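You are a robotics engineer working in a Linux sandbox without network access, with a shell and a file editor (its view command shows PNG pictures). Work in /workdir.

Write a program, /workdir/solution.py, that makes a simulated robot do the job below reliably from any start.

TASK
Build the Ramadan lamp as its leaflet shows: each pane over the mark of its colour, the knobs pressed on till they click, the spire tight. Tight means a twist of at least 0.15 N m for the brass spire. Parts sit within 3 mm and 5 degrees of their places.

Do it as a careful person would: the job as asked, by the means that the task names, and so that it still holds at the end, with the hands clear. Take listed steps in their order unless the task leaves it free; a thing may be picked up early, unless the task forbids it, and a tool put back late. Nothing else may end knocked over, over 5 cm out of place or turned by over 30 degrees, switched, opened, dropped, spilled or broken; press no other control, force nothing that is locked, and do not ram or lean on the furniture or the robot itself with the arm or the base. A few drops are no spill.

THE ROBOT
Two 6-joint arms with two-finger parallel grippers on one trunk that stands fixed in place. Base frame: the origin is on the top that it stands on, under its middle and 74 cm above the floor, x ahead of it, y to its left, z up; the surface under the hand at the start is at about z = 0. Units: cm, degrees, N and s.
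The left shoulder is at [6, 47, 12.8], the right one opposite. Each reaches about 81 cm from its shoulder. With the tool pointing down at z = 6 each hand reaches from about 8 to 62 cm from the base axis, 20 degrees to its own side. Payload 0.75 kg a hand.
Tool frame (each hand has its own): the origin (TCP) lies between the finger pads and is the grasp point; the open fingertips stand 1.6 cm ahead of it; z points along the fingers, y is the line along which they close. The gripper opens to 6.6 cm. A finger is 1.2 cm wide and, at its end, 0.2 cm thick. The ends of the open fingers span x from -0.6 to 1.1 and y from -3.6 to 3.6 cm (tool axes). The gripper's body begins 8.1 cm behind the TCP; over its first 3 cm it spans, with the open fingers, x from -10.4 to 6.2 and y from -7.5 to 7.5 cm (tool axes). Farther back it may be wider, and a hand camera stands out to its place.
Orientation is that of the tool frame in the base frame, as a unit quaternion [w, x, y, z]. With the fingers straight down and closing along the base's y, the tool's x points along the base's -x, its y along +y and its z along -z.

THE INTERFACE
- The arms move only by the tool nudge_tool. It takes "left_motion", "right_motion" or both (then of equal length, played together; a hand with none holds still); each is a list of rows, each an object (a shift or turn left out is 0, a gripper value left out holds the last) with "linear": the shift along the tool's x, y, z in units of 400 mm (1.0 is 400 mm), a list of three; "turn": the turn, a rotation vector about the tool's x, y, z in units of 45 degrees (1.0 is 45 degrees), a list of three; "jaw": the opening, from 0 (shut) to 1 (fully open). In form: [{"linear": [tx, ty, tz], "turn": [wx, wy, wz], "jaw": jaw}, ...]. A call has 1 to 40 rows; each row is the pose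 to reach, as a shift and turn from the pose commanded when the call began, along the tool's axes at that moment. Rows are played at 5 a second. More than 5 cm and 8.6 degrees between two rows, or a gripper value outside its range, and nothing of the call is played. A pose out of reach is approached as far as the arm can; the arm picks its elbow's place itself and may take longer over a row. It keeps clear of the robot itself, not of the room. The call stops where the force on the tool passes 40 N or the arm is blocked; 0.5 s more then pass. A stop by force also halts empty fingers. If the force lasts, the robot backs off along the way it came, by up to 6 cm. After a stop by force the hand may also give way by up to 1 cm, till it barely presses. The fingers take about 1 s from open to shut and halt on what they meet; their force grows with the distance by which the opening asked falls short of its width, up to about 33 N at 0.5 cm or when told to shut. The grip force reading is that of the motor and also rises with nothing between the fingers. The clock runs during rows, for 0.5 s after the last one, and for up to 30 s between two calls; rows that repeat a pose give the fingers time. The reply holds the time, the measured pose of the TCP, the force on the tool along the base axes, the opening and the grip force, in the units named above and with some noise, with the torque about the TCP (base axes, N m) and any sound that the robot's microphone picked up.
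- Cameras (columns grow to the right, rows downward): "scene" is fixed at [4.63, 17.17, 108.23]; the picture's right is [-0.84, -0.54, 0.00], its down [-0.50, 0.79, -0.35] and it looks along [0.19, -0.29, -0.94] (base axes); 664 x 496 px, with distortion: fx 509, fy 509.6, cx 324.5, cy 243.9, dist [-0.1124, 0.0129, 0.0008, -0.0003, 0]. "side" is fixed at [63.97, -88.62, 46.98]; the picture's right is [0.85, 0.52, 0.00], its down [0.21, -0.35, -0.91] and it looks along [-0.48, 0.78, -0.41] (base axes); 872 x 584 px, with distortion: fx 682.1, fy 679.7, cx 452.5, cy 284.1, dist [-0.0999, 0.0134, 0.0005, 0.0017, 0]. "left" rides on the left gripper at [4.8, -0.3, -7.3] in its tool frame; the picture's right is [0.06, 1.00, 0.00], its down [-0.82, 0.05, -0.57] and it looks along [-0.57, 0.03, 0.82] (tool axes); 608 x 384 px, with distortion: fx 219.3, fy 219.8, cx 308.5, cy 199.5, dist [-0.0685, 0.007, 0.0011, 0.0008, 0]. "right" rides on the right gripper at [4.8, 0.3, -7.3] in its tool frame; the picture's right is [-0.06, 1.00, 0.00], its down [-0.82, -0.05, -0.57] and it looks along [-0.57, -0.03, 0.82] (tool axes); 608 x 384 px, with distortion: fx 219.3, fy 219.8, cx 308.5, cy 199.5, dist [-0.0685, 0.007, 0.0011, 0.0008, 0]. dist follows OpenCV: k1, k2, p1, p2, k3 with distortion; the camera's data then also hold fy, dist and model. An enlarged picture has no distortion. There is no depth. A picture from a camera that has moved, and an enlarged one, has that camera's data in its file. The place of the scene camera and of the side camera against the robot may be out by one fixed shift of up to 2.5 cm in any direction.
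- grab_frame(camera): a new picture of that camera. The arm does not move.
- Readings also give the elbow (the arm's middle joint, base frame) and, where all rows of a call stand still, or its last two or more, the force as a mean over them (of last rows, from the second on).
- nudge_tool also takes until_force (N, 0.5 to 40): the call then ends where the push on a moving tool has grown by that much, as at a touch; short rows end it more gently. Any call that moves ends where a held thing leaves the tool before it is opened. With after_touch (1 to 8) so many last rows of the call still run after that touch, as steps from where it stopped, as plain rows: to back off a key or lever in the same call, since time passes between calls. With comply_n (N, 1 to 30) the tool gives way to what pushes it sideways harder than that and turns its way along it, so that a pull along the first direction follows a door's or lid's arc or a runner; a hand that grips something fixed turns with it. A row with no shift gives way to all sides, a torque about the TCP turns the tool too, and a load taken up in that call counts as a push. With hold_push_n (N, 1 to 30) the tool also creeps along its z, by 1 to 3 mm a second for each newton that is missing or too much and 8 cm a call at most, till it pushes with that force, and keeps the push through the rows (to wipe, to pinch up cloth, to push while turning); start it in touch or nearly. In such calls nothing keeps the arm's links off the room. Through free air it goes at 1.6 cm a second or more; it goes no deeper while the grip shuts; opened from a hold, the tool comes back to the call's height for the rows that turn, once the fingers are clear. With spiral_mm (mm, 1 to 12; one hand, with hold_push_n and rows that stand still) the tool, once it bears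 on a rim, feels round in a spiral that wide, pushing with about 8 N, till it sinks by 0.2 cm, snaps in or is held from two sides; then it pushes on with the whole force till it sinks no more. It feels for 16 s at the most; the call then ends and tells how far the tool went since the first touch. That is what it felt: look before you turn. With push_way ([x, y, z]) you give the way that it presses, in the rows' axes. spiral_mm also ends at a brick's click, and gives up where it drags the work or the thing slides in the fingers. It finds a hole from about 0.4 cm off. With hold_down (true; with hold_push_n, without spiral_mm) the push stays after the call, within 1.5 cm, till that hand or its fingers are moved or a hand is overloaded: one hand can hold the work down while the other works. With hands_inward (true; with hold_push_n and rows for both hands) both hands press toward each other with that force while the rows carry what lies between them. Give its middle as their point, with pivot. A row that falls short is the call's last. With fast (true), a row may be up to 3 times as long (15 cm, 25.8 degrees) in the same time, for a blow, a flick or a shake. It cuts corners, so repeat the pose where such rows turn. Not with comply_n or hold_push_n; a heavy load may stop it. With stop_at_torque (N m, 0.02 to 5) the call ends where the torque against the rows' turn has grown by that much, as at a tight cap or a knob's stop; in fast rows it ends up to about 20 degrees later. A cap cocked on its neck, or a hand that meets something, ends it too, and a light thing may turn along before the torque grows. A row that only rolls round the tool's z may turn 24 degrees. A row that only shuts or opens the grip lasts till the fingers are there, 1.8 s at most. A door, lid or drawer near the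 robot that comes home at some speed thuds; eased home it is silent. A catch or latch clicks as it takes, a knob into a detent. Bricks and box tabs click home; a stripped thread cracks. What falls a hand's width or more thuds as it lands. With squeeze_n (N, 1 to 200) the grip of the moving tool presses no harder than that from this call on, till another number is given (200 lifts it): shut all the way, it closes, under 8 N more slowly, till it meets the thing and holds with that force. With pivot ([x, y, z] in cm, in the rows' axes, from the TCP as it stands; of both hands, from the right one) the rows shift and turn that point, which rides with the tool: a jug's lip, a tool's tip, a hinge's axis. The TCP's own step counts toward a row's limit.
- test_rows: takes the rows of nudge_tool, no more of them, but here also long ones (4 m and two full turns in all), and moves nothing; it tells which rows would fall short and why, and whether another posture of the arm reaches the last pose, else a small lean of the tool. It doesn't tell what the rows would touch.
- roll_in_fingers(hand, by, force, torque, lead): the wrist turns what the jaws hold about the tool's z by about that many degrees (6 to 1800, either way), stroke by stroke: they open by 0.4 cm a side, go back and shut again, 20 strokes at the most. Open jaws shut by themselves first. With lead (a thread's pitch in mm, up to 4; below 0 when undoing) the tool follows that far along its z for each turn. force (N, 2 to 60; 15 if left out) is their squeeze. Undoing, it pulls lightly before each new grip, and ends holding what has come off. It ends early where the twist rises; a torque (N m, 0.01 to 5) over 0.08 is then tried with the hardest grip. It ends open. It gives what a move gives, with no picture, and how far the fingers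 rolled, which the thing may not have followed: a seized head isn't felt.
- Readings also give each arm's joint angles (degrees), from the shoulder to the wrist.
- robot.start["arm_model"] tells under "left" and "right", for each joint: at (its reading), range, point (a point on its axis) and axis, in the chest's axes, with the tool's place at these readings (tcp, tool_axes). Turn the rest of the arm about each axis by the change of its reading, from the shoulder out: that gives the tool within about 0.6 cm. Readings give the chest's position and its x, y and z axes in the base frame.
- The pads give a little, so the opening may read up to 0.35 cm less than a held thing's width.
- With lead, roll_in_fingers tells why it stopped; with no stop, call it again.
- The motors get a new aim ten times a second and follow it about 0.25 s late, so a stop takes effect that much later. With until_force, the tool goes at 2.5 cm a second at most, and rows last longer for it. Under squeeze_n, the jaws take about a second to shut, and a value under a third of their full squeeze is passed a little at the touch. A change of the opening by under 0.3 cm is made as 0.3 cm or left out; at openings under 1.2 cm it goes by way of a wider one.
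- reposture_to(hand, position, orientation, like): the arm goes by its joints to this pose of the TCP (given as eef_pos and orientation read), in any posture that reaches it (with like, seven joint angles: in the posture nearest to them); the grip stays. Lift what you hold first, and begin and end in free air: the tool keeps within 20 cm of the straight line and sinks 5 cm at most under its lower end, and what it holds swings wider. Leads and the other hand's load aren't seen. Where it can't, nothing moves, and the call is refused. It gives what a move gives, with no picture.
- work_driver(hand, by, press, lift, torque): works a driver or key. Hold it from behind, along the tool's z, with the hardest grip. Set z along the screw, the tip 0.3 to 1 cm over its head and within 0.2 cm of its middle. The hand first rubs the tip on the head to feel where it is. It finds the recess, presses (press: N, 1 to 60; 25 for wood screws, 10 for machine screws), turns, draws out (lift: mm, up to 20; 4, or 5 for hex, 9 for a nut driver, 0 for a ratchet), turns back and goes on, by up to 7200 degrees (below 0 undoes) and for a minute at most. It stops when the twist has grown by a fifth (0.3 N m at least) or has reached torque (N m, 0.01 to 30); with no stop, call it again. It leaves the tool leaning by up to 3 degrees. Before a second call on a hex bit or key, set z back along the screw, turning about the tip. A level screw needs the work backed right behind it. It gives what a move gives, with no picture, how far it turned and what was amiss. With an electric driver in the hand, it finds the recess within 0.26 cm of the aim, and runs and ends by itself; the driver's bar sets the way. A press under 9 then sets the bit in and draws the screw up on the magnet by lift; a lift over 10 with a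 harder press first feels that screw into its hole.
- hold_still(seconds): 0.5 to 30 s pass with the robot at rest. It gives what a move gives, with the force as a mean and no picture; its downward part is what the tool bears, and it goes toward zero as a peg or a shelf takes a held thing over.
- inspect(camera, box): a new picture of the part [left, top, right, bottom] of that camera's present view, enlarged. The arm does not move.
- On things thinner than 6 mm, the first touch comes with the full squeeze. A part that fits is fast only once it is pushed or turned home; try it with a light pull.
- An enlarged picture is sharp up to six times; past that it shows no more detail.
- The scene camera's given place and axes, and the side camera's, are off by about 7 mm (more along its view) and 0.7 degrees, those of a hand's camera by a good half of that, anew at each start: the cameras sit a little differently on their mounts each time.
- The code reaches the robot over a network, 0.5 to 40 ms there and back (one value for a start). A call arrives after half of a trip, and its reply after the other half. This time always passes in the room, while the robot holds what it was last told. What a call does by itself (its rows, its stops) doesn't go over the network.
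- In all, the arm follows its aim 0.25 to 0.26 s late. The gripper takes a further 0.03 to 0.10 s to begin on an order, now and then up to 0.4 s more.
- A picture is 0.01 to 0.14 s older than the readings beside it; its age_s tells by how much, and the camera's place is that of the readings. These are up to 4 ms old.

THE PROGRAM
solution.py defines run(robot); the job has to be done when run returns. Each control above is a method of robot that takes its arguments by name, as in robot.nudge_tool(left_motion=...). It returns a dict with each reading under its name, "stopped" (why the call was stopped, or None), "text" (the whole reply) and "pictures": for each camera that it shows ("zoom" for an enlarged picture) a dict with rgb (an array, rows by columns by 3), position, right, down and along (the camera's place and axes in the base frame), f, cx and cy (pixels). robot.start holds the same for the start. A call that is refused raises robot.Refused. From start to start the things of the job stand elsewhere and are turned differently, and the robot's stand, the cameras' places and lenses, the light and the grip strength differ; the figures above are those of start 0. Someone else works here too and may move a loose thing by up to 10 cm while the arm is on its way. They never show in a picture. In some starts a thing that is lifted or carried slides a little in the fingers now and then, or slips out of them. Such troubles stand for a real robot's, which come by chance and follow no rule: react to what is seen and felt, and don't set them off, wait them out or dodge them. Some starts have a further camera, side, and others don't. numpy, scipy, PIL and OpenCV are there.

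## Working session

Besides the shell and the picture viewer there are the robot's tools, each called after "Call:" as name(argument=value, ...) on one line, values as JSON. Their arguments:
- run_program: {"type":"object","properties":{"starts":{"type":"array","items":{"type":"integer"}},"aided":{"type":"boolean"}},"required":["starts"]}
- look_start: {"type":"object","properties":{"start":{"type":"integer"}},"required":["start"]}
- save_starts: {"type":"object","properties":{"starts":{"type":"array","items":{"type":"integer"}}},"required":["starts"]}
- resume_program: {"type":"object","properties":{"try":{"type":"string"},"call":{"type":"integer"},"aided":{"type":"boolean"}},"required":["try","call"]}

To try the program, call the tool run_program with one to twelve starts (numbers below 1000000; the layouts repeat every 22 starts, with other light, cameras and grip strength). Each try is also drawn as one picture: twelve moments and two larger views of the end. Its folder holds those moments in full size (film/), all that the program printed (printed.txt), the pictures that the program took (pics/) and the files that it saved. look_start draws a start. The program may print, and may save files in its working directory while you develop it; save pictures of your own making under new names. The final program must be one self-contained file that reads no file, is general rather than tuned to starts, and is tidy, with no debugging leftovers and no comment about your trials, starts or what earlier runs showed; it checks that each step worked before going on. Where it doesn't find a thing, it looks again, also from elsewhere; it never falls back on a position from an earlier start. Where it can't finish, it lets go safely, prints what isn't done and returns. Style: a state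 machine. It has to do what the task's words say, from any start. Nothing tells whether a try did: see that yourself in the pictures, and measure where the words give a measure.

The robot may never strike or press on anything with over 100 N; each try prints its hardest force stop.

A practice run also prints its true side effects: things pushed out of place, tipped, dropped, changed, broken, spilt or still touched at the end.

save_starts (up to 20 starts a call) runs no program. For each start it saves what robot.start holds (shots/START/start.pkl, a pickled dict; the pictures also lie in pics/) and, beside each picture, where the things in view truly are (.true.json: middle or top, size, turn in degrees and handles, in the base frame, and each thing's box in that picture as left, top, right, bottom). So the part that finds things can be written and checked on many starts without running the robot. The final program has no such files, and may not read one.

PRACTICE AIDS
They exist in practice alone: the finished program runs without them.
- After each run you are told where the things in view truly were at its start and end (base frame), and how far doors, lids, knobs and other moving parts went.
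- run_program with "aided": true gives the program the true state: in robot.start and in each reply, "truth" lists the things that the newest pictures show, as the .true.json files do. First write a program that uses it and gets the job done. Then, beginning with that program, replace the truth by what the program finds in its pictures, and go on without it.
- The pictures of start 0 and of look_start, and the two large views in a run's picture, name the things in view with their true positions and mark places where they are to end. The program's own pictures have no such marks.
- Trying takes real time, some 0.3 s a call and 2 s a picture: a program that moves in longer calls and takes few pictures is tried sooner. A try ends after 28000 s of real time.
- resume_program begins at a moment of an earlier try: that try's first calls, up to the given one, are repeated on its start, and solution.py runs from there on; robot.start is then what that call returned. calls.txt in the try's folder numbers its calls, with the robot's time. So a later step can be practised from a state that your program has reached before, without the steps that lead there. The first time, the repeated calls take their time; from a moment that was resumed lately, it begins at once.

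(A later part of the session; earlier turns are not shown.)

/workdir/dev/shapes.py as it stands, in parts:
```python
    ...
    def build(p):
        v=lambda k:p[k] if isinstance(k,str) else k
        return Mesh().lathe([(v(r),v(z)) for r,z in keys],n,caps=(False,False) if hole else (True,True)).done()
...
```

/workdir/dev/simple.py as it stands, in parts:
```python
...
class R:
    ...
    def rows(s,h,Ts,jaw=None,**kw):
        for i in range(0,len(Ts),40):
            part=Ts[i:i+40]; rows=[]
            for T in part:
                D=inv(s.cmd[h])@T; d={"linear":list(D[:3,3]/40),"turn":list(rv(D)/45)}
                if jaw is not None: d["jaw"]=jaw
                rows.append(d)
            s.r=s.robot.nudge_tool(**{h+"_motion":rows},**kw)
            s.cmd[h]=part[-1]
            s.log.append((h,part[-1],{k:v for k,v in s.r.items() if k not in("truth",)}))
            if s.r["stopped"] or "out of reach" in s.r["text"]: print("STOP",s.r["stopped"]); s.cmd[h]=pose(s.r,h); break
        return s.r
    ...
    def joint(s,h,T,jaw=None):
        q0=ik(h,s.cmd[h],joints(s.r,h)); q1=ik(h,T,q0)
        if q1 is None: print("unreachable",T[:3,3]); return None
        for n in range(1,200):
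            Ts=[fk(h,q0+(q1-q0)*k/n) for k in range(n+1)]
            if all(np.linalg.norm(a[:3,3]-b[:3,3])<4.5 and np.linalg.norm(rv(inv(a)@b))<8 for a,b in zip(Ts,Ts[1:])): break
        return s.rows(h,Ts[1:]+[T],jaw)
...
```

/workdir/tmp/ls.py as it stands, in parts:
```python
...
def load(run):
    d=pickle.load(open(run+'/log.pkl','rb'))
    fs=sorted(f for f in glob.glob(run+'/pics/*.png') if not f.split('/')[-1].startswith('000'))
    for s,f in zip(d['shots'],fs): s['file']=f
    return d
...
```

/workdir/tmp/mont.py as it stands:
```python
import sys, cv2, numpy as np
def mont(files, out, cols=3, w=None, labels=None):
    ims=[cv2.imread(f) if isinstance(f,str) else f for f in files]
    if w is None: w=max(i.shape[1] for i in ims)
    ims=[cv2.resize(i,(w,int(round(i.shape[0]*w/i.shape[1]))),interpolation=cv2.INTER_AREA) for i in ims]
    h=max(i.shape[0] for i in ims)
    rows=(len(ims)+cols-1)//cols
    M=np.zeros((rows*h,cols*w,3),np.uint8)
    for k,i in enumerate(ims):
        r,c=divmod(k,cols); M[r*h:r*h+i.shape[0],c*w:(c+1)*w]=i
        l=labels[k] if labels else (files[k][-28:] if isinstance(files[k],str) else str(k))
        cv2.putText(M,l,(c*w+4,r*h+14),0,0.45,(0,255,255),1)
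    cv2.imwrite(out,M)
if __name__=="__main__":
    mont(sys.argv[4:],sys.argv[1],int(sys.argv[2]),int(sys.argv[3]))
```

```bash
cd /workdir
python3 - <<'E'
import pickle,json,glob,numpy as np
np.set_printoptions(precision=2,suppress=True,linewidth=200)
for n in range(12):
    r=pickle.load(open(f'shots/{n}/start.pkl','rb'))
    m=r['arm_model']
    if n==0: print(json.dumps(m['left'])[:1200]); print([k for k in r]); print({k:v for k,v in r['pictures']['left'].items() if k!='rgb'})
    t=json.load(open(glob.glob(f'shots/{n}/pics/*scene.true.json')[0])); T=t if isinstance(t,list) else t['things']
    f=[x for x in T if 'frame' in x['name']][0]
    print(n,r['chest position'],r['left_eef_pos'],r['right_eef_pos'],f['centre'],r['pictures']['left']['f'],r['pictures']['right']['f'],r['pictures']['left']['rgb'].shape,np.array(r['pictures']['scene']['position']))
E
```

```text
{"at": [63.17, 35.42, 0.0, 36.75, 0.04, 108.83, 62.84], "range": [[-175.0, 175.0], [-104.0, 70.0], [0.0, 0.0], [2.0, 178.0], [-175.0, 175.0], [-105.0, 126.0], [-175.0, 175.0]], "point": [[6.0, 47.0, -4.8], [6.0, 47.0, 0.0], [6.0, 47.0, 0.0], [16.04, 27.15, 21.0], [24.63, 10.16, 27.12], [28.92, 1.67, 30.18], [28.84, 1.83, 19.71]], "axis": [[0.0, 0.0, -1.0], [0.8924, 0.4513, 0.0], [0.0, 0.0, 0.0], [0.8924, 0.4513, 0.0], [-0.4296, 0.8495, -0.3062], [0.8925, 0.4511, -0.0006], [0.0084, -0.0153, 0.9998]], "slides": [false, false, false, false, false, false, false], "tcp": [28.76, 1.97, 10.21], "tool_axes": [[-1.0, 0.0052, 0.0077], [0.0053, 0.9999, 0.0153], [-0.0076, 0.0153, -0.9999]]}
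['stopped', 'text', 'time_s', 'left_eef_pos', 'left_orientation', 'left_wrist_force', 'left_wrist_torque', 'left_gripper_width', 'left_gripper_force', 'left_joint angles', 'left_elbow', 'right_eef_pos', 'right_orientation', 'right_wrist_force', 'right_wrist_torque', 'right_gripper_width', 'right_gripper_force', 'right_joint angles', 'right_elbow', 'chest position', 'chest axes', 'pictures', 'arm_model']
{'position': array([23.95,  1.62, 30.36]), 'right': array([-0.05,  1.  ,  0.02]), 'down': array([0.82, 0.03, 0.57]), 'along': array([ 0.57,  0.04, -0.82]), 'f': 219.3, 'cx': 308.5, 'cy': 199.5, 'fy': 219.8, 'dist': array([-0.07,  0.01,  0.  ,  0.  ,  0.  ]), 'model': 'radial', 'age_s': 0.05}
0 [0.01, 0.01, 12.81] [28.77, 1.97, 23.0] [34.03, -24.2, 25.84] [29.8, 0.2, 7.3] 219.3 219.3 (384, 608, 3) [  4.63  17.17 108.23]
1 [0.01, -0.03, 12.79] [32.67, 13.26, 27.26] [36.1, -20.87, 23.02] [32.7, -1.4, 7.3] 219.3 219.3 (384, 608, 3) [  1.66  -1.43 111.64]
2 [-0.0, -0.02, 12.8] [39.73, 46.94, 30.62] [27.82, -21.89, 31.13] [38.5, -11.6, 7.3] 219.3 219.3 (384, 608, 3) [-48.07  59.8  118.26]
3 [-0.01, -0.0, 12.79] [27.66, 8.22, 27.31] [32.81, -25.89, 29.3] [19.8, 6.6, 7.3] 219.3 219.3 (384, 608, 3) [ -8.47  17.57 142.96]
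4 [0.0, 0.0, 12.8] [31.2, 16.57, 23.15] [33.83, -9.91, 23.03] [16.7, -1.5, 7.3] 219.3 219.3 (384, 608, 3) [  5.98 -29.51 106.71]
5 [-0.01, -0.01, 12.8] [28.87, 20.49, 29.58] [34.53, -7.47, 23.0] [27.4, 10.0, 7.3] 219.3 219.3 (384, 608, 3) [ -9.08  29.89 113.08]
6 [0.0, 0.02, 12.79] [34.39, 7.61, 23.0] [28.53, -20.89, 30.68] [30.4, -2.9, 7.3] 219.3 219.3 (384, 608, 3) [  9.59   7.58 108.53]
7 [0.02, -0.01, 12.79] [35.47, 22.01, 23.1] [27.28, -9.31, 26.83] [31.4, 8.2, 7.3] 219.3 219.3 (384, 608, 3) [ -4.17   5.91 102.23]
8 [-0.01, -0.02, 12.8] [27.4, 9.04, 28.56] [30.83, -17.21, 23.07] [33.4, -1.4, 7.3] 219.3 219.3 (384, 608, 3) [ 21.4    0.82 111.08]
9 [-0.0, 0.02, 12.81] [34.45, 7.3, 22.96] [30.06, -18.45, 25.41] [32.9, 0.5, 7.3] 219.3 219.3 (384, 608, 3) [ -4.97  -8.3  142.98]
10 [-0.01, -0.0, 12.8] [32.81, 12.94, 23.07] [31.62, -15.58, 23.14] [29.8, 12.5, 7.3] 219.3 219.3 (384, 608, 3) [ 25.07   7.06 114.19]
11 [-0.01, 0.0, 12.79] [30.82, 17.24, 23.1] [27.5, -8.59, 27.07] [28.0, 5.3, 7.3] 219.3 219.3 (384, 608, 3) [-17.38  18.5  142.5 ]
```

```bash
mkdir -p /workdir/src; cd /workdir; cat > src/a_geometry.py <<'E'
"""Builds the Ramadan lamp: candle, panes, collar, knobs, dome, two beads and the spire.

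Both arms are first calibrated on pictures of the lamp's frame and the table is surveyed. Then a
state machine takes one part after the other: it finds the part, plans a grip that suits both the
place where it lies and its seat (by way of the table if there is none), measures it in the fingers
against the lamp, feeds it in and checks the result. Lengths are in cm, angles in degrees and poses
are 4 x 4 matrices.
"""
import itertools
from dataclasses import dataclass, field

import cv2
import numpy as np
from scipy.spatial.transform import Rotation

cv2.setNumThreads(1)

# ---------------------------------------------------------------------------------------- geometry

X, Y, Z = 0, 1, 2
UP = np.array([0.0, 0.0, 1.0])
COS30 = np.cos(np.pi / 6)
inv = np.linalg.inv


def norm(v):
    return np.linalg.norm(v, axis=-1)


def unit(v):
    return v / (norm(v)[..., None] + 1e-12)


def wrap(angle, period=360):
    return (angle + period / 2) % period - period / 2


def turn(axis, angle):
    """Rotations about a coordinate axis; angle may be an array."""
    a = np.radians(np.asarray(angle, float))
    i, j = (axis + 1) % 3, (axis + 2) % 3
    pose = np.zeros(a.shape + (4, 4))
    pose[..., axis, axis] = pose[..., 3, 3] = 1
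    pose[..., i, i] = pose[..., j, j] = np.cos(a)
    pose[..., j, i] = np.sin(a)
    pose[..., i, j] = -np.sin(a)
    return pose


def shift(x=0.0, y=0.0, z=0.0):
    xyz = np.stack(np.broadcast_arrays(x, y, z), -1)
    pose = np.tile(np.eye(4), xyz.shape[:-1] + (1, 1))
    pose[..., :3, 3] = xyz
    return pose


def motion(six):
    """Poses from shifts and rotation vectors."""
    six = np.asarray(six, float)
    pose = shift(*np.moveaxis(six[..., :3], -1, 0))
    matrices = Rotation.from_rotvec(six[..., 3:].reshape(-1, 3), degrees=True).as_matrix()
    pose[..., :3, :3] = matrices.reshape(six.shape[:-1] + (3, 3))
    return pose


def six_of(pose):
    """The inverse of motion."""
    vectors = Rotation.from_matrix(pose[..., :3, :3].reshape(-1, 3, 3)).as_rotvec(degrees=True)
    return np.concatenate([pose[..., :3, 3], vectors.reshape(pose.shape[:-2] + (3,))], -1)


def carry(pose, points):
    """Points, given in the axes of one or many poses, in the axes that those are given in."""
    points = np.asarray(points, float)
    if points.ndim == 1:
        return pose[..., :3, :3] @ points + pose[..., :3, 3]
    return points @ np.swapaxes(pose[..., :3, :3], -1, -2) + pose[..., None, :3, 3]


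def between(first, last, shares):
    """Poses on the straight way from one pose to another."""
    return first @ motion(np.multiply.outer(shares, six_of(inv(first) @ last)))


def heading(v):
    return np.degrees(np.arctan2(v[..., 1], v[..., 0]))


def lean(pose):
    """Angle between a pose's z axis and the vertical."""
    return np.degrees(np.arccos(np.clip(pose[..., 2, 2], -1, 1)))


def grid(*axes):
    """All combinations of the given values, one array for each axis."""
    return [a.ravel() for a in np.meshgrid(*axes, indexing="ij")]


def least_squares(residuals, size, rounds=6):
    """Gauss-Newton from zero; residuals takes and gives one row for each trial."""
    x = np.zeros(size)
    trials = np.vstack([np.zeros(size), 1e-3 * np.eye(size)])
    for _ in range(rounds):
        r = residuals(x + trials)
        x = x - np.linalg.lstsq((r[1:] - r[0]).T / 1e-3, r[0], rcond=None)[0]
    return x


class Setback(Exception):
    """A step has not worked."""
E
cat > src/b_arm.py <<'E'
from a_geometry import *

# -------------------------------------------------------------------------------------------- arms

ELBOW, FOREARM, HAND = (5.955, 0.0, 30.0), 30.0, 20.0
LOWEST = np.array([-170, -98, 32, -165, 14, -168])  # keeps off the stops and the singular postures
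HIGHEST = np.array([170, 66, 172, 165, 121, 168])
PLAY = np.array([0.1, 0.55, 0.4, 0.1, 0.18, 0.1])  # how far friction lets each joint trail its aim
JAW = 6.6


def links(q):
    """Poses of the elbow, the wrist and the tool against the shoulder."""
    q = np.moveaxis(np.asarray(q, float), -1, 0)
    elbow = turn(Z, q[0]) @ turn(Y, q[1]) @ shift(*ELBOW) @ turn(Y, q[2])
    wrist = elbow @ shift(z=FOREARM) @ turn(Z, q[3]) @ turn(Y, q[4])
    return elbow, wrist, wrist @ turn(Z, q[5]) @ shift(z=HAND)


def joints_for(tool):
    """Joint angles for tool poses against the shoulder; NaN where they are out of reach."""
    wrist = tool[..., :3, 3] - HAND * tool[..., :3, 2]
    upper, offset = np.hypot(ELBOW[0], ELBOW[2]), np.arctan2(ELBOW[0], ELBOW[2])
    with np.errstate(invalid="ignore"):
        bend = np.arccos((norm(wrist) ** 2 - upper ** 2 - FOREARM ** 2) / (2 * upper * FOREARM))
    q1 = heading(wrist)
    q2 = np.degrees(np.arctan2(norm(wrist[..., :2]), wrist[..., 2]) - offset
                    - np.arctan2(FOREARM * np.sin(bend), upper + FOREARM * np.cos(bend)))
    q3 = np.degrees(bend + offset)
    rest = turn(Y, -q2 - q3) @ turn(Z, -q1) @ tool
    q6 = np.degrees(np.arctan2(rest[..., 2, 1], -rest[..., 2, 0]))
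    return np.stack([q1, q2, q3, heading(rest[..., :3, 2]), lean(rest), q6], -1)


def allowed(q):
    return np.all((q >= LOWEST) & (q <= HIGHEST), -1)


def weight_on_joints(q):
    """The pattern of gravity's torque on each joint."""
    elbow, wrist, tool = links(q)
    pull = np.cross(tool[..., :3, 2], -UP)
    fore = np.sin(np.radians(q[..., 1] + q[..., 2]))
    pitch = np.sum(pull * elbow[..., :3, 1], -1)
    return np.stack([0 * fore, np.sin(np.radians(q[..., 1] + 11)) + 0.6 * fore + 0.2 * pitch,
                     fore + 0.4 * pitch, np.sum(pull * elbow[..., :3, 2], -1),
                     np.sum(pull * wrist[..., :3, 1], -1),
                     np.sum(np.cross(tool[..., :3, 0], -UP) * tool[..., :3, 2], -1)], -1)


def camera_pose(picture):
    axes = np.transpose([picture["right"], picture["down"], picture["along"]])
    pose = shift(*picture["position"])
    pose[:3, :3] = Rotation.from_matrix(axes).as_matrix()
    return pose


class Arm:
    """One arm: where it truly is, and how to get it to a pose in spite of sag and friction."""

    def __init__(self, robot, side):
        self.robot, self.side = robot, side
        model = robot.start["arm_model"][side]
        self.shoulder = shift(*np.add(model["point"][1], np.round(robot.start["chest position"], 1)))
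        self.signs = np.ones(6)
        self.signs[[0, 3, 5]] = np.sign(model["axis"][0][2])
        self.errors = np.zeros((4, 6))  # of the shoulder, joint zeros, joint sag and camera mount
        self.read(robot.start)
        self.aim, self.way = self.q.copy(), np.zeros(6)
        self.lens = {key: robot.start["pictures"][side][key] for key in ("f", "cx", "cy")}
        self.lens["size"] = robot.start["pictures"][side]["rgb"].shape[1::-1]
        self.mount = inv(self.as_read(self.q)) @ camera_pose(robot.start["pictures"][side])
        self.held = None  # the part in the fingers
        self.grip = None  # its pose in the tool's axes

    def read(self, reply):
        """Takes in a reply; the rounded joint angles are refined by the tool's pose."""
        def value(name):
            return np.array(reply[f"{self.side}_{name}"], float)
        pose = shift(*value("eef_pos"))
        pose[:3, :3] = Rotation.from_quat(np.roll(value("orientation"), -1)).as_matrix()
        rough = np.delete(value("joint angles"), 2) * self.signs
        spread = np.repeat([0.008, 0.04], 3)
        self.q = rough + least_squares(
            lambda d: np.hstack([d / 0.03, six_of(inv(pose) @ self.as_read(rough + d)) / spread]), 6, 1)
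        self.width, self.force = float(value("gripper_width")), value("wrist_force")
        self.reply = reply

    def as_read(self, q):
        return self.shoulder @ links(q)[2]

    def links(self, q, errors=None):
        """True poses of the elbow, the wrist and the tool at these joint readings."""
        base, zeros, sag, _ = np.moveaxis(self.errors if errors is None else errors, -2, 0)
        return [self.shoulder @ motion(base) @ link for link in links(q + zeros + sag * weight_on_joints(q))]

    @property
    def tool(self):
        return self.links(self.q)[2]

    @property
    def eye(self):
        """True pose of the camera in the tool's axes."""
        return self.mount @ motion(self.errors[3])

    def solve(self, tool):
        """Joint readings at which the tool truly has these poses."""
        base, zeros, sag, _ = self.errors
        q = joints_for(inv(self.shoulder @ motion(base)) @ tool) - zeros
        return q - sag * weight_on_joints(q - sag * weight_on_joints(q))

    def play(self, aims, opening=None, **options):
        """Sends joint aims as rows of tool poses."""
        for first in range(0, len(aims), 40):
            batch = np.array(aims[first:first + 40])
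            steps = six_of(inv(self.as_read(self.aim)) @ self.as_read(batch))
            rows = [{"linear": (s[:3] / 40).tolist(), "turn": (s[3:] / 45).tolist()} for s in steps]
            if opening is not None:
                rows[0]["jaw"] = float(np.clip(opening / JAW, 0, 1))
            self.read(self.robot.nudge_tool(**{f"{self.side}_motion": rows}, **options))
            self.aim = batch[-1]
            if self.reply["stopped"] or "out of reach" in self.reply["text"]:
                self.aim, self.way = self.q.copy(), np.zeros(6)
                raise Setback(f"the {self.side} arm was stopped: {self.reply['stopped'] or 'out of reach'}")

    def follow(self, route, stride=3.5, opening=None):
        """Goes through joint readings; the aim leads each joint by its friction."""
        route = np.vstack([self.q, route])
        centre = self.aim - self.q - PLAY * self.way
        aims = [self.aim]
        for here, there in zip(route, route[1:]):
            self.way = np.where(abs(there - here) > 0.06, np.sign(there - here), self.way)
            aims += list(np.linspace(aims[-1], there + centre + PLAY * self.way, 21)[1:])
        poses = self.as_read(np.array(aims))
        steps = six_of(inv(poses[:-1]) @ poses[1:])
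        effort = np.cumsum([0, *np.maximum(norm(steps[:, :3]) / stride, norm(steps[:, 3:]) / 7) + 1e-9])
        count = int(effort[-1]) + 1
        marks = np.linspace(0, effort[-1], count + 1)[1:]
        if count > 2:
            marks = np.sort([*marks, 0.3 * marks[0], marks[-1] - 0.3 * marks[0]])
        self.play(np.transpose([np.interp(marks, effort, a) for a in np.transpose(aims)]), opening)

    def step_to(self, tool, stride=2.0):
        """Goes straight to a true pose, once."""
        start = self.tool
        count = int(norm(tool[:3, 3] - start[:3, 3]) / 2) + 1
        route = self.solve(between(start, tool, np.linspace(0, 1, count + 1)[1:]))
        if not np.isfinite(route).all() or abs(route - self.q).max() > 90:
            raise Setback(f"the {self.side} arm cannot reach on a straight way")
        self.follow(route, stride)

    def miss(self, tool, point=(0, 0, 0)):
        """By how much a point of the tool is off the place that it has at that pose."""
        return carry(self.tool, point) - carry(tool, point)

    def settle(self, tool, within=0.1, point=(0, 0, 0), tries=6):
        for _ in range(tries):
            if norm(self.miss(tool, point)) < within:
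                break
            self.step_to(tool)

    def set_jaw(self, opening, **options):
        self.play([self.aim] * 2, opening, **options)
E
cat > solution.py <<'E'
import os; os.environ["OPENBLAS_NUM_THREADS"]="1"
import sys,pickle; sys.path.insert(0,'/workdir/src')
from b_arm import *
def run(robot):
    rs=np.random.RandomState(int(robot.start["left_eef_pos"][0]*100)); out=[]
    for side,s in (("right",-1),("left",1)):
        a=Arm(robot,side); a.follow([a.solve(shift(25,s*40,30)@turn(Y,180))])
    for side,s in (("right",-1),("left",1)):
        a=Arm(robot,side); n=0
        while n<8:
            T=shift(rs.uniform(18,34),s*rs.uniform(0,30),rs.uniform(24,28))@turn(Z,rs.uniform(-180,180))@turn(Y,180+rs.choice([0,0,-30,30,45]))
            q=a.solve(T)
            if not allowed(q) or not allowed(a.solve(shift(z=-3)@T)): continue
            n+=1; a.follow([q]); rec=[a.miss(T)]
            for k in range(4): a.step_to(T); rec.append(a.miss(T))
            for z in (.5,1,1.3,1.6,1.8,2,2.2,2.4,2.6):
                G=shift(z=-z)@T; a.step_to(G); rec.append(a.miss(G))
            out.append((side,q,np.array(rec)))
        a.follow([a.solve(shift(25,s*40,30)@turn(Y,180))])
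    pickle.dump(out,open("fr.pkl","wb"))
E
python3 - <<'E'
import sys,pickle; sys.path.insert(0,'/workdir/src')
from b_arm import *
class Rb: pass
for n in range(12):
    rb=Rb(); rb.start=pickle.load(open(f'shots/{n}/start.pkl','rb'))
    for s in('left','right'):
        a=Arm(rb,s); assert abs(a.solve(a.tool)-a.q).max()<1e-6,(a.q,a.solve(a.tool))
    if n%4==0: print(a.shoulder[:3,3],a.q.round(2),six_of(a.mount).round(2),a.lens)
E
```

```text
[  6.  -47.   12.8] [39.19  1.08 82.88 -0.11 96.67 38.92] [  4.72   0.39  -7.33 -26.84 -28.49  90.27] {'f': 219.3, 'cx': 308.5, 'cy': 199.5, 'size': (608, 384)}
[  6.  -47.   12.8] [ 5.312e+01  2.266e+01  5.807e+01 -1.000e-02  1.001e+02  5.283e+01] [  4.71   0.19  -7.33 -26.93 -28.54  90.29] {'f': 219.3, 'cx': 308.5, 'cy': 199.5, 'size': (608, 384)}
[  6.  -47.   12.8] [50.19  6.09 81.88  0.   92.9  49.92] [  4.87   0.35  -7.3  -26.85 -28.56  90.3 ] {'f': 219.3, 'cx': 308.5, 'cy': 199.5, 'size': (608, 384)}
```

Call:
run_program(starts=[0,1])

```text
start 0: the program crashed; ended at 40 s after 22 calls; force stops 0; side effects: none; picture: runs/009_start0/film.png
truly, at the start (base frame, cm): six-sided frame middle [29.8, 0.2, 7.3], turned -79.0 degrees; battery candle middle [42.9, 3.2, 4.3], turned 54.0 degrees; red pane middle [37.0, 36.1, 5.7], turned -6.0 degrees; green pane middle [35.6, 23.6, 5.7], turned -6.0 degrees; red pane middle [36.6, 32.0, 5.7], turned -6.0 degrees; green pane middle [35.2, 19.4, 5.7], turned -6.0 degrees; red pane middle [36.1, 27.8, 5.7], turned -6.0 degrees; green pane middle [34.7, 15.3, 5.7], turned -6.0 degrees; six-sided collar middle [42.2, -23.7, 1.7], turned -95.0 degrees; brass dome middle [38.5, -50.7, 5.9], turned 92.0 degrees; large blue bead middle [23.2, 35.8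, 1.1], turned -105.0 degrees; small white bead middle [18.8, 19.7, 0.8], turned 31.0 degrees; corner knob middle [11.9, -35.8, 0.6], turned 147.0 degrees; corner knob middle [17.6, 4.9, 0.6], turned -168.0 degrees; corner knob middle [10.7, -19.2, 0.6], turned -5.0 degrees; corner knob middle [32.1, -12.6, 0.6], turned -102.0 degrees
truly, at the end (base frame, cm): six-sided frame middle [29.8, 0.2, 7.3], turned -79.0 degrees; battery candle middle [42.9, 3.2, 4.3], turned 54.0 degrees; red pane middle [37.0, 36.1, 5.7], turned -6.0 degrees; green pane middle [35.6, 23.6, 5.7], turned -6.0 degrees; red pane middle [36.6, 32.0, 5.7], turned -6.0 degrees; green pane middle [35.2, 19.4, 5.7], turned -6.0 degrees; red pane middle [36.1, 27.8, 5.7], turned -6.0 degrees; green pane middle [34.7, 15.3, 5.7], turned -6.0 degrees; six-sided collar middle [42.2, -23.7, 1.7], turned -95.0 degrees; brass dome middle [38.5, -50.7, 5.9], turned 92.0 degrees; large blue bead middle [23.2, 35.8, 1.1], turned -105.0 degrees; small white bead middle [18.8, 19.7, 0.8], turned 31.0 degrees; corner knob middle [11.9, -35.8, 0.6], turned 147.0 degrees; corner knob middle [17.6, 4.9, 0.6], turned -168.0 degrees; corner knob middle [10.7, -19.2, 0.6], turned -5.0 degrees; corner knob middle [32.1, -12.6, 0.6], turned -102.0 degrees
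Traceback (most recent call last):
  File "solution.py", line 17, in run
    G=shift(z=-z)@T; a.step_to(G); rec.append(a.miss(G))
                     ~~~~~~~~~^^^
  File "/workdir/src/b_arm.py", line 150, in step_to
    self.follow(route, stride)
    ~~~~~~~~~~~^^^^^^^^^^^^^^^
  File "/workdir/src/b_arm.py", line 141, in follow
    self.play(np.transpose([np.interp(marks, effort, a) for a in np.transpose(aims)]), opening)
    ~~~~~~~~~^^^^^^^^^^^^^^^^^^^^^^^^^^^^^^^^^^^^^^^^^^^^^^^^^^^^^^^^^^^^^^^^^^^^^^^^^^^^^^^^^^
  File "/workdir/src/b_arm.py", line 124, in play
    raise Setback(f"the {self.side} arm was stopped: {self.reply['stopped'] or 'out of reach'}")
a_geometry.Setback: the right arm was stopped: out of reach

start 1: the program crashed; ended at 10 s after 3 calls; force stops 0; side effects: none; picture: runs/009_start1/film.png
truly, at the start (base frame, cm): six-sided frame middle [32.7, -1.4, 7.3], turned -89.0 degrees; battery candle middle [41.2, 12.9, 4.3], turned 76.0 degrees; red pane middle [32.1, 32.9, 5.7], turned -3.0 degrees; green pane middle [31.4, 20.4, 5.7], turned -3.0 degrees; red pane middle [31.9, 28.7, 5.7], turned -3.0 degrees; green pane middle [31.1, 16.2, 5.7], turned -3.0 degrees; red pane middle [31.6, 24.5, 5.7], turned -3.0 degrees; green pane middle [30.8, 12.0, 5.7], turned -3.0 degrees; six-sided collar middle [40.9, -22.3, 1.7], turned -89.0 degrees; brass dome middle [45.0, -42.1, 5.9], turned -14.0 degrees; large blue bead middle [40.4, 20.1, 1.1], turned 45.0 degrees; small white bead middle [22.6, 10.6, 0.8], turned 36.0 degrees; corner knob middle [9.4, 3.6, 0.6], turned 158.0 degrees; corner knob middle [18.7, -4.0, 0.6], turned -118.0 degrees; corner knob middle [29.2, -13.2, 1.9], turned -73.0 degrees; corner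 knob middle [47.1, 4.3, 0.6], turned 125.0 degrees
truly, at the end (base frame, cm): six-sided frame middle [32.7, -1.4, 7.3], turned -89.0 degrees; battery candle middle [41.2, 12.9, 4.3], turned 76.0 degrees; red pane middle [32.1, 32.9, 5.7], turned -3.0 degrees; green pane middle [31.4, 20.4, 5.7], turned -3.0 degrees; red pane middle [31.9, 28.7, 5.7], turned -3.0 degrees; green pane middle [31.1, 16.2, 5.7], turned -3.0 degrees; red pane middle [31.6, 24.5, 5.7], turned -3.0 degrees; green pane middle [30.8, 12.0, 5.7], turned -3.0 degrees; six-sided collar middle [40.9, -22.3, 1.7], turned -89.0 degrees; brass dome middle [45.0, -42.1, 5.9], turned -14.0 degrees; large blue bead middle [40.4, 20.1, 1.1], turned 45.0 degrees; small white bead middle [22.6, 10.6, 0.8], turned 36.0 degrees; corner knob middle [9.4, 3.6, 0.6], turned 158.0 degrees; corner knob middle [18.7, -4.0, 0.6], turned -118.0 degrees; corner knob middle [29.2, -13.2, 1.9], turned -73.0 degrees; corner knob middle [47.1, 4.3, 0.6], turned 125.0 degrees
Traceback (most recent call last):
  File "solution.py", line 14, in run
    n+=1; a.follow([q]); rec=[a.miss(T)]
          ~~~~~~~~^^^^^
  File "/workdir/src/b_arm.py", line 141, in follow
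    self.play(np.transpose([np.interp(marks, effort, a) for a in np.transpose(aims)]), opening)
    ~~~~~~~~~^^^^^^^^^^^^^^^^^^^^^^^^^^^^^^^^^^^^^^^^^^^^^^^^^^^^^^^^^^^^^^^^^^^^^^^^^^^^^^^^^^
  File "/workdir/src/b_arm.py", line 124, in play
    raise Setback(f"the {self.side} arm was stopped: {self.reply['stopped'] or 'out of reach'}")
a_geometry.Setback: the right arm was stopped: out of reach
```

```bash
cd /workdir; python3 - <<'E'
s=open('solution.py').read()
s=s.replace("out=[]\n","out=[]; A={h:Arm(robot,h) for h in ('left','right')}\n").replace("a=Arm(robot,side);","a=A[side]; a.read(A['right'].reply if side=='left' and len(out) else a.reply);")
open('solution.py','w').write(s)
E
cat > tmp/f2.py <<'E'
import sys,pickle,numpy as np
np.set_printoptions(precision=2,suppress=True,linewidth=200)
R=[]
for d in sys.argv[1:]:
    for side,q,rec in pickle.load(open(d+'/fr.pkl','rb')): R.append(rec)
R=np.array(R); l=np.linalg.norm(R[...,:2],axis=2)
print('lat med',np.median(l,0)); print('lat 90 ',np.percentile(l,90,axis=0)); print('lat max',l.max(0)); print('z rms  ',np.sqrt((R[...,2]**2).mean(0))); print('z max  ',abs(R[...,2]).max(0))
E
```

```text
(no output)
```

Call:
run_program(starts=[0,1])

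```text
start 0: the program ran to its end; ended at 241 s after 229 calls; force stops 0; side effects: none; picture: runs/010_start0/film.png
truly, at the start (base frame, cm): six-sided frame middle [29.8, 0.2, 7.3], turned -79.0 degrees; battery candle middle [42.9, 3.2, 4.3], turned 54.0 degrees; red pane middle [37.0, 36.1, 5.7], turned -6.0 degrees; green pane middle [35.6, 23.6, 5.7], turned -6.0 degrees; red pane middle [36.6, 32.0, 5.7], turned -6.0 degrees; green pane middle [35.2, 19.4, 5.7], turned -6.0 degrees; red pane middle [36.1, 27.8, 5.7], turned -6.0 degrees; green pane middle [34.7, 15.3, 5.7], turned -6.0 degrees; six-sided collar middle [42.2, -23.7, 1.7], turned -95.0 degrees; brass dome middle [38.5, -50.7, 5.9], turned 92.0 degrees; large blue bead middle [23.2, 35.8, 1.1], turned -105.0 degrees; small white bead middle [18.8, 19.7, 0.8], turned 31.0 degrees; corner knob middle [11.9, -35.8, 0.6], turned 147.0 degrees; corner knob middle [17.6, 4.9, 0.6], turned -168.0 degrees; corner knob middle [10.7, -19.2, 0.6], turned -5.0 degrees; corner knob middle [32.1, -12.6, 0.6], turned -102.0 degrees
truly, at the end (base frame, cm): six-sided frame middle [29.8, 0.2, 7.3], turned -79.0 degrees; battery candle middle [42.9, 3.2, 4.3], turned 54.0 degrees; red pane middle [37.0, 36.1, 5.7], turned -6.0 degrees; green pane middle [35.6, 23.6, 5.7], turned -6.0 degrees; red pane middle [36.6, 32.0, 5.7], turned -6.0 degrees; green pane middle [35.2, 19.4, 5.7], turned -6.0 degrees; red pane middle [36.1, 27.8, 5.7], turned -6.0 degrees; green pane middle [34.7, 15.3, 5.7], turned -6.0 degrees; six-sided collar middle [42.2, -23.7, 1.7], turned -95.0 degrees; brass dome middle [38.5, -50.7, 5.9], turned 92.0 degrees; large blue bead middle [23.2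, 35.8, 1.1], turned -105.0 degrees; small white bead middle [18.8, 19.7, 0.8], turned 31.0 degrees; corner knob middle [11.9, -35.8, 0.6], turned 147.0 degrees; corner knob middle [17.6, 4.9, 0.6], turned -168.0 degrees; corner knob middle [10.7, -19.2, 0.6], turned -5.0 degrees; corner knob middle [32.1, -12.6, 0.6], turned -102.0 degrees

start 1: the program ran to its end; ended at 252 s after 229 calls; force stops 0; side effects: none; picture: runs/010_start1/film.png
truly, at the start (base frame, cm): six-sided frame middle [32.7, -1.4, 7.3], turned -89.0 degrees; battery candle middle [41.2, 12.9, 4.3], turned 76.0 degrees; red pane middle [32.1, 32.9, 5.7], turned -3.0 degrees; green pane middle [31.4, 20.4, 5.7], turned -3.0 degrees; red pane middle [31.9, 28.7, 5.7], turned -3.0 degrees; green pane middle [31.1, 16.2, 5.7], turned -3.0 degrees; red pane middle [31.6, 24.5, 5.7], turned -3.0 degrees; green pane middle [30.8, 12.0, 5.7], turned -3.0 degrees; six-sided collar middle [40.9, -22.3, 1.7], turned -89.0 degrees; brass dome middle [45.0, -42.1, 5.9], turned -14.0 degrees; large blue bead middle [40.4, 20.1, 1.1], turned 45.0 degrees; small white bead middle [22.6, 10.6, 0.8], turned 36.0 degrees; corner knob middle [9.4, 3.6, 0.6], turned 158.0 degrees; corner knob middle [18.7, -4.0, 0.6], turned -118.0 degrees; corner knob middle [29.2, -13.2, 1.9], turned -73.0 degrees; corner knob middle [47.1, 4.3, 0.6], turned 125.0 degrees
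truly, at the end (base frame, cm): six-sided frame middle [32.7, -1.4, 7.3], turned -89.0 degrees; battery candle middle [41.2, 12.9, 4.3], turned 76.0 degrees; red pane middle [32.1, 32.9, 5.7], turned -3.0 degrees; green pane middle [31.4, 20.4, 5.7], turned -3.0 degrees; red pane middle [31.9, 28.7, 5.7], turned -3.0 degrees; green pane middle [31.1, 16.2, 5.7], turned -3.0 degrees; red pane middle [31.6, 24.5, 5.7], turned -3.0 degrees; green pane middle [30.8, 12.0, 5.7], turned -3.0 degrees; six-sided collar middle [40.9, -22.3, 1.7], turned -89.0 degrees; brass dome middle [45.0, -42.1, 5.9], turned -14.0 degrees; large blue bead middle [40.4, 20.1, 1.1], turned 45.0 degrees; small white bead middle [22.6, 10.6, 0.8], turned 36.0 degrees; corner knob middle [9.4, 3.6, 0.6], turned 158.0 degrees; corner knob middle [18.7, -4.0, 0.6], turned -118.0 degrees; corner knob middle [29.2, -13.2, 1.9], turned -73.0 degrees; corner knob middle [47.1, 4.3, 0.6], turned 125.0 degrees
```

```bash
cd /workdir; python3 tmp/f2.py runs/010_start*
```

```text
lat med [0.18 0.09 0.08 0.06 0.07 0.06 0.08 0.06 0.06 0.05 0.07 0.06 0.06 0.05]
lat 90  [0.29 0.15 0.13 0.12 0.13 0.13 0.13 0.1  0.13 0.12 0.12 0.11 0.12 0.11]
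lat max [0.62 0.2  0.14 0.23 0.22 0.17 0.17 0.12 0.18 0.18 0.14 0.17 0.19 0.22]
z rms   [0.18 0.13 0.11 0.11 0.1  0.11 0.1  0.1  0.1  0.12 0.1  0.11 0.08 0.11]
z max   [0.47 0.34 0.28 0.26 0.19 0.33 0.24 0.21 0.24 0.36 0.22 0.27 0.2  0.27]
```

```bash
cd /workdir; cat > solution.py <<'E'
import os; os.environ["OPENBLAS_NUM_THREADS"]="1"
import sys,pickle; sys.path.insert(0,'/workdir/src')
from b_arm import *
def jac(a): 
    p=a.links(a.q+np.vstack([np.zeros(6),np.eye(6)*.01]))[2][:,:3,3]; return (p[1:]-p[0]).T/.01
def run(robot):
    rs=np.random.RandomState(int(robot.start["left_eef_pos"][0]*100)); out=[]; A={h:Arm(robot,h) for h in ('left','right')}
    for side,s in (("right",-1),("left",1)):
        a=A[side]; a.follow([a.solve(shift(25,s*40,30)@turn(Y,180))])
    for side,s in (("right",-1),("left",1)):
        a=A[side]; n=0
        while n<8:
            T=shift(rs.uniform(18,34),s*rs.uniform(0,30),rs.uniform(22,25))@turn(Z,rs.uniform(-180,180))@turn(Y,180+rs.choice([0,0,-30,30,45]))
            q=a.solve(T)
            if not allowed(q) or not allowed(a.solve(shift(z=2)@T)): continue
            n+=1; a.follow([a.solve(shift(z=2)@T)]); a.step_to(shift(z=1)@T); a.step_to(T); rec=[]
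            for k in range(14):
                B=turn(Z,-a.q[0])[:3,:3]; e=B@a.miss(T); J=B@jac(a); rec.append(e)
                if abs(e[:2]).max()<.04: break
                d=np.zeros(6)
                if abs(e[1])>=.04: d[0]=-e[1]/J[1,0]
                if abs(e[0])>=.04:
                    d[2]=-e[0]/J[0,2]
                d=np.sign(d)*np.maximum(abs(d),.061)
                a.follow([a.q+d])
            p=a.tool[:3,3]; pl=[]
            for k in range(3):
                q0=a.q.copy(); d=np.zeros(6); d[1]=-.3/jac(a)[2,1]; a.follow([a.q+d]); dq=a.q-q0
                pl.append(dq-d)
            out.append((side,q,np.array(rec),np.array(pl),jac(a)))
        a.follow([a.solve(shift(25,s*40,30)@turn(Y,180))])
    pickle.dump(out,open("fr.pkl","wb"))
E
cat > tmp/f3.py <<'E'
import sys,pickle,numpy as np
np.set_printoptions(precision=2,suppress=True,linewidth=200)
R=sum([pickle.load(open(d+'/fr.pkl','rb')) for d in sys.argv[1:]],[])
print([len(r[2])-1 for r in R]); print('z',np.array([r[2][-1,2] for r in R]))
P=np.array([r[3] for r in R]); print('plunge joint err rms',np.sqrt((P**2).mean(0)))
L=np.array([np.cumsum(r[3]*[1,0,1,1,1,1],0)@r[4].T for r in R]); l=np.linalg.norm(L[...,:2],axis=2); print(np.median(l,0),np.percentile(l,90,axis=0),l.max(0))
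for r in sorted(R,key=lambda r:-len(r[2]))[:3]: print(r[2][:,0],r[2][:,1])
E
```

```text
(no output)
```

Call:
run_program(starts=[1])

```text
start 1: the program ran to its end; ended at 186 s after 139 calls; force stops 0; side effects: none; picture: runs/011_start1/film.png
truly, at the start (base frame, cm): six-sided frame middle [32.7, -1.4, 7.3], turned -89.0 degrees; battery candle middle [41.2, 12.9, 4.3], turned 76.0 degrees; red pane middle [32.1, 32.9, 5.7], turned -3.0 degrees; green pane middle [31.4, 20.4, 5.7], turned -3.0 degrees; red pane middle [31.9, 28.7, 5.7], turned -3.0 degrees; green pane middle [31.1, 16.2, 5.7], turned -3.0 degrees; red pane middle [31.6, 24.5, 5.7], turned -3.0 degrees; green pane middle [30.8, 12.0, 5.7], turned -3.0 degrees; six-sided collar middle [40.9, -22.3, 1.7], turned -89.0 degrees; brass dome middle [45.0, -42.1, 5.9], turned -14.0 degrees; large blue bead middle [40.4, 20.1, 1.1], turned 45.0 degrees; small white bead middle [22.6, 10.6, 0.8], turned 36.0 degrees; corner knob middle [9.4, 3.6, 0.6], turned 158.0 degrees; corner knob middle [18.7, -4.0, 0.6], turned -118.0 degrees; corner knob middle [29.2, -13.2, 1.9], turned -73.0 degrees; corner knob middle [47.1, 4.3, 0.6], turned 125.0 degrees
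truly, at the end (base frame, cm): six-sided frame middle [32.7, -1.4, 7.3], turned -89.0 degrees; battery candle middle [41.2, 12.9, 4.3], turned 76.0 degrees; red pane middle [32.1, 32.9, 5.7], turned -3.0 degrees; green pane middle [31.4, 20.4, 5.7], turned -3.0 degrees; red pane middle [31.9, 28.7, 5.7], turned -3.0 degrees; green pane middle [31.1, 16.2, 5.7], turned -3.0 degrees; red pane middle [31.6, 24.5, 5.7], turned -3.0 degrees; green pane middle [30.8, 12.0, 5.7], turned -3.0 degrees; six-sided collar middle [40.9, -22.3, 1.7], turned -89.0 degrees; brass dome middle [45.0, -42.1, 5.9], turned -14.0 degrees; large blue bead middle [40.4, 20.1, 1.1], turned 45.0 degrees; small white bead middle [22.6, 10.6, 0.8], turned 36.0 degrees; corner knob middle [9.4, 3.6, 0.6], turned 158.0 degrees; corner knob middle [18.7, -4.0, 0.6], turned -118.0 degrees; corner knob middle [29.2, -13.2, 1.9], turned -73.0 degrees; corner knob middle [47.1, 4.3, 0.6], turned 125.0 degrees
```

```bash
cd /workdir; python3 tmp/f3.py runs/011_start*
```

```text
[1, 4, 2, 0, 2, 6, 0, 0, 3, 4, 3, 0, 4, 2, 5, 2]
z [-0.06  0.25 -0.01 -0.12 -0.09  0.03  0.02 -0.04  0.13  0.15  0.67 -0.13 -0.34 -0.01 -0.26 -0.43]
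plunge joint err rms [[0.09 0.25 0.15 0.09 0.12 0.08]
 [0.03 0.16 0.03 0.05 0.1  0.08]
 [0.04 0.2  0.04 0.05 0.15 0.04]]
[0.06 0.07 0.1 ] [0.13 0.12 0.16] [0.16 0.16 0.19]
[-0.01 -0.03 -0.07  0.05  0.05 -0.08  0.03] [-0.07 -0.04  0.06  0.02  0.02  0.02  0.02]
[ 0.11 -0.04 -0.02 -0.01 -0.01  0.02] [ 0.14  0.01 -0.06 -0.05  0.13  0.  ]
[ 0.06 -0.11 -0.01  0.    0.02] [-0.02 -0.01 -0.04 -0.05 -0.04]
```

```bash
cd /workdir; cat > solution.py <<'E'
import os; os.environ["OPENBLAS_NUM_THREADS"]="1"
import sys,pickle; sys.path.insert(0,'/workdir/src')
from b_arm import *
def run(robot):
    rs=np.random.RandomState(int(robot.start["left_eef_pos"][0]*100)); out=[]; A={h:Arm(robot,h) for h in ('left','right')}
    for side,s in (("right",-1),("left",1)):
        a=A[side]; a.follow([a.solve(shift(25,s*40,30)@turn(Y,180))])
    for side,s in (("right",-1),("left",1)):
        a=A[side]; n=0
        while n<7:
            T=shift(rs.uniform(18,34),s*rs.uniform(0,30),rs.uniform(22,25))@turn(Z,rs.uniform(-180,180))@turn(Y,180+rs.choice([0,0,-30,30,45]))
            q=a.solve(T)
            if not allowed(q) or not allowed(a.solve(shift(z=2)@T)): continue
            n+=1; R=[]
            for var in "CDE":
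                a.follow([a.solve(shift(z=2)@T)]); a.step_to(shift(z=1)@T); a.step_to(T); rec=[]
                for k in range(1,9):
                    G=shift(z=-.15*k)@T; e=-a.miss(G)
                    if var=="C": a.step_to(shift(*e)@a.tool)
                    if var=="D": a.play([a.aim+a.solve(shift(*e)@a.tool)-a.q])
                    if var=="E": a.play([a.aim+a.solve(shift(*(e*[.5,.5,1]))@a.tool)-a.q])
                    rec.append(a.miss(G))
                R.append(rec)
            out.append((side,q,np.array(R)))
        a.follow([a.solve(shift(25,s*40,30)@turn(Y,180))])
    pickle.dump(out,open("fr.pkl","wb"))
E
cat > tmp/f2.py <<'E'
import sys,pickle,numpy as np
np.set_printoptions(precision=3,suppress=True,linewidth=200)
R=np.array([r[2] for d in sys.argv[1:] for r in pickle.load(open(d+'/fr.pkl','rb'))]); l=np.linalg.norm(R[...,:2],axis=-1)
for v in range(R.shape[1]): print(v,np.percentile(l[:,v,2:],[50,75,90,100]),'first',np.percentile(l[:,v,:2],[50,90,100]),'z',np.percentile(abs(R[:,v,:,2]),[50,90,100]))
E
```

```text
(no output)
```

Call:
run_program(starts=[1])

```text
start 1: the program ran to its end; ended at 420 s after 467 calls; force stops 0; side effects: none; picture: runs/012_start1/film.png
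truly, at the start (base frame, cm): six-sided frame middle [32.7, -1.4, 7.3], turned -89.0 degrees; battery candle middle [41.2, 12.9, 4.3], turned 76.0 degrees; red pane middle [32.1, 32.9, 5.7], turned -3.0 degrees; green pane middle [31.4, 20.4, 5.7], turned -3.0 degrees; red pane middle [31.9, 28.7, 5.7], turned -3.0 degrees; green pane middle [31.1, 16.2, 5.7], turned -3.0 degrees; red pane middle [31.6, 24.5, 5.7], turned -3.0 degrees; green pane middle [30.8, 12.0, 5.7], turned -3.0 degrees; six-sided collar middle [40.9, -22.3, 1.7], turned -89.0 degrees; brass dome middle [45.0, -42.1, 5.9], turned -14.0 degrees; large blue bead middle [40.4, 20.1, 1.1], turned 45.0 degrees; small white bead middle [22.6, 10.6, 0.8], turned 36.0 degrees; corner knob middle [9.4, 3.6, 0.6], turned 158.0 degrees; corner knob middle [18.7, -4.0, 0.6], turned -118.0 degrees; corner knob middle [29.2, -13.2, 1.9], turned -73.0 degrees; corner knob middle [47.1, 4.3, 0.6], turned 125.0 degrees
truly, at the end (base frame, cm): six-sided frame middle [32.7, -1.4, 7.3], turned -89.0 degrees; battery candle middle [41.2, 12.9, 4.3], turned 76.0 degrees; red pane middle [32.1, 32.9, 5.7], turned -3.0 degrees; green pane middle [31.4, 20.4, 5.7], turned -3.0 degrees; red pane middle [31.9, 28.7, 5.7], turned -3.0 degrees; green pane middle [31.1, 16.2, 5.7], turned -3.0 degrees; red pane middle [31.6, 24.5, 5.7], turned -3.0 degrees; green pane middle [30.8, 12.0, 5.7], turned -3.0 degrees; six-sided collar middle [40.9, -22.3, 1.7], turned -89.0 degrees; brass dome middle [45.0, -42.1, 5.9], turned -14.0 degrees; large blue bead middle [40.4, 20.1, 1.1], turned 45.0 degrees; small white bead middle [22.6, 10.6, 0.8], turned 36.0 degrees; corner knob middle [9.4, 3.6, 0.6], turned 158.0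 degrees; corner knob middle [18.7, -4.0, 0.6], turned -118.0 degrees; corner knob middle [29.2, -13.2, 1.9], turned -73.0 degrees; corner knob middle [47.1, 4.3, 0.6], turned 125.0 degrees
```

```bash
cd /workdir; python3 tmp/f2.py runs/012_start*
```

```text
0 [0.053 0.078 0.099 0.206] first [0.046 0.092 0.152] z [0.042 0.146 0.228]
1 [0.045 0.076 0.11  0.193] first [0.062 0.135 0.165] z [0.061 0.218 0.605]
2 [0.055 0.07  0.093 0.141] first [0.063 0.115 0.152] z [0.043 0.15  0.361]
```

```bash
cd /workdir
python3 tmp/mont.py tmp/a.png 3 520 $(for n in 0 1 2 3 4 5 6 7 8 9 10 11; do ls shots/$n/pics/*left.png; done)
```

```text
(no output)
```

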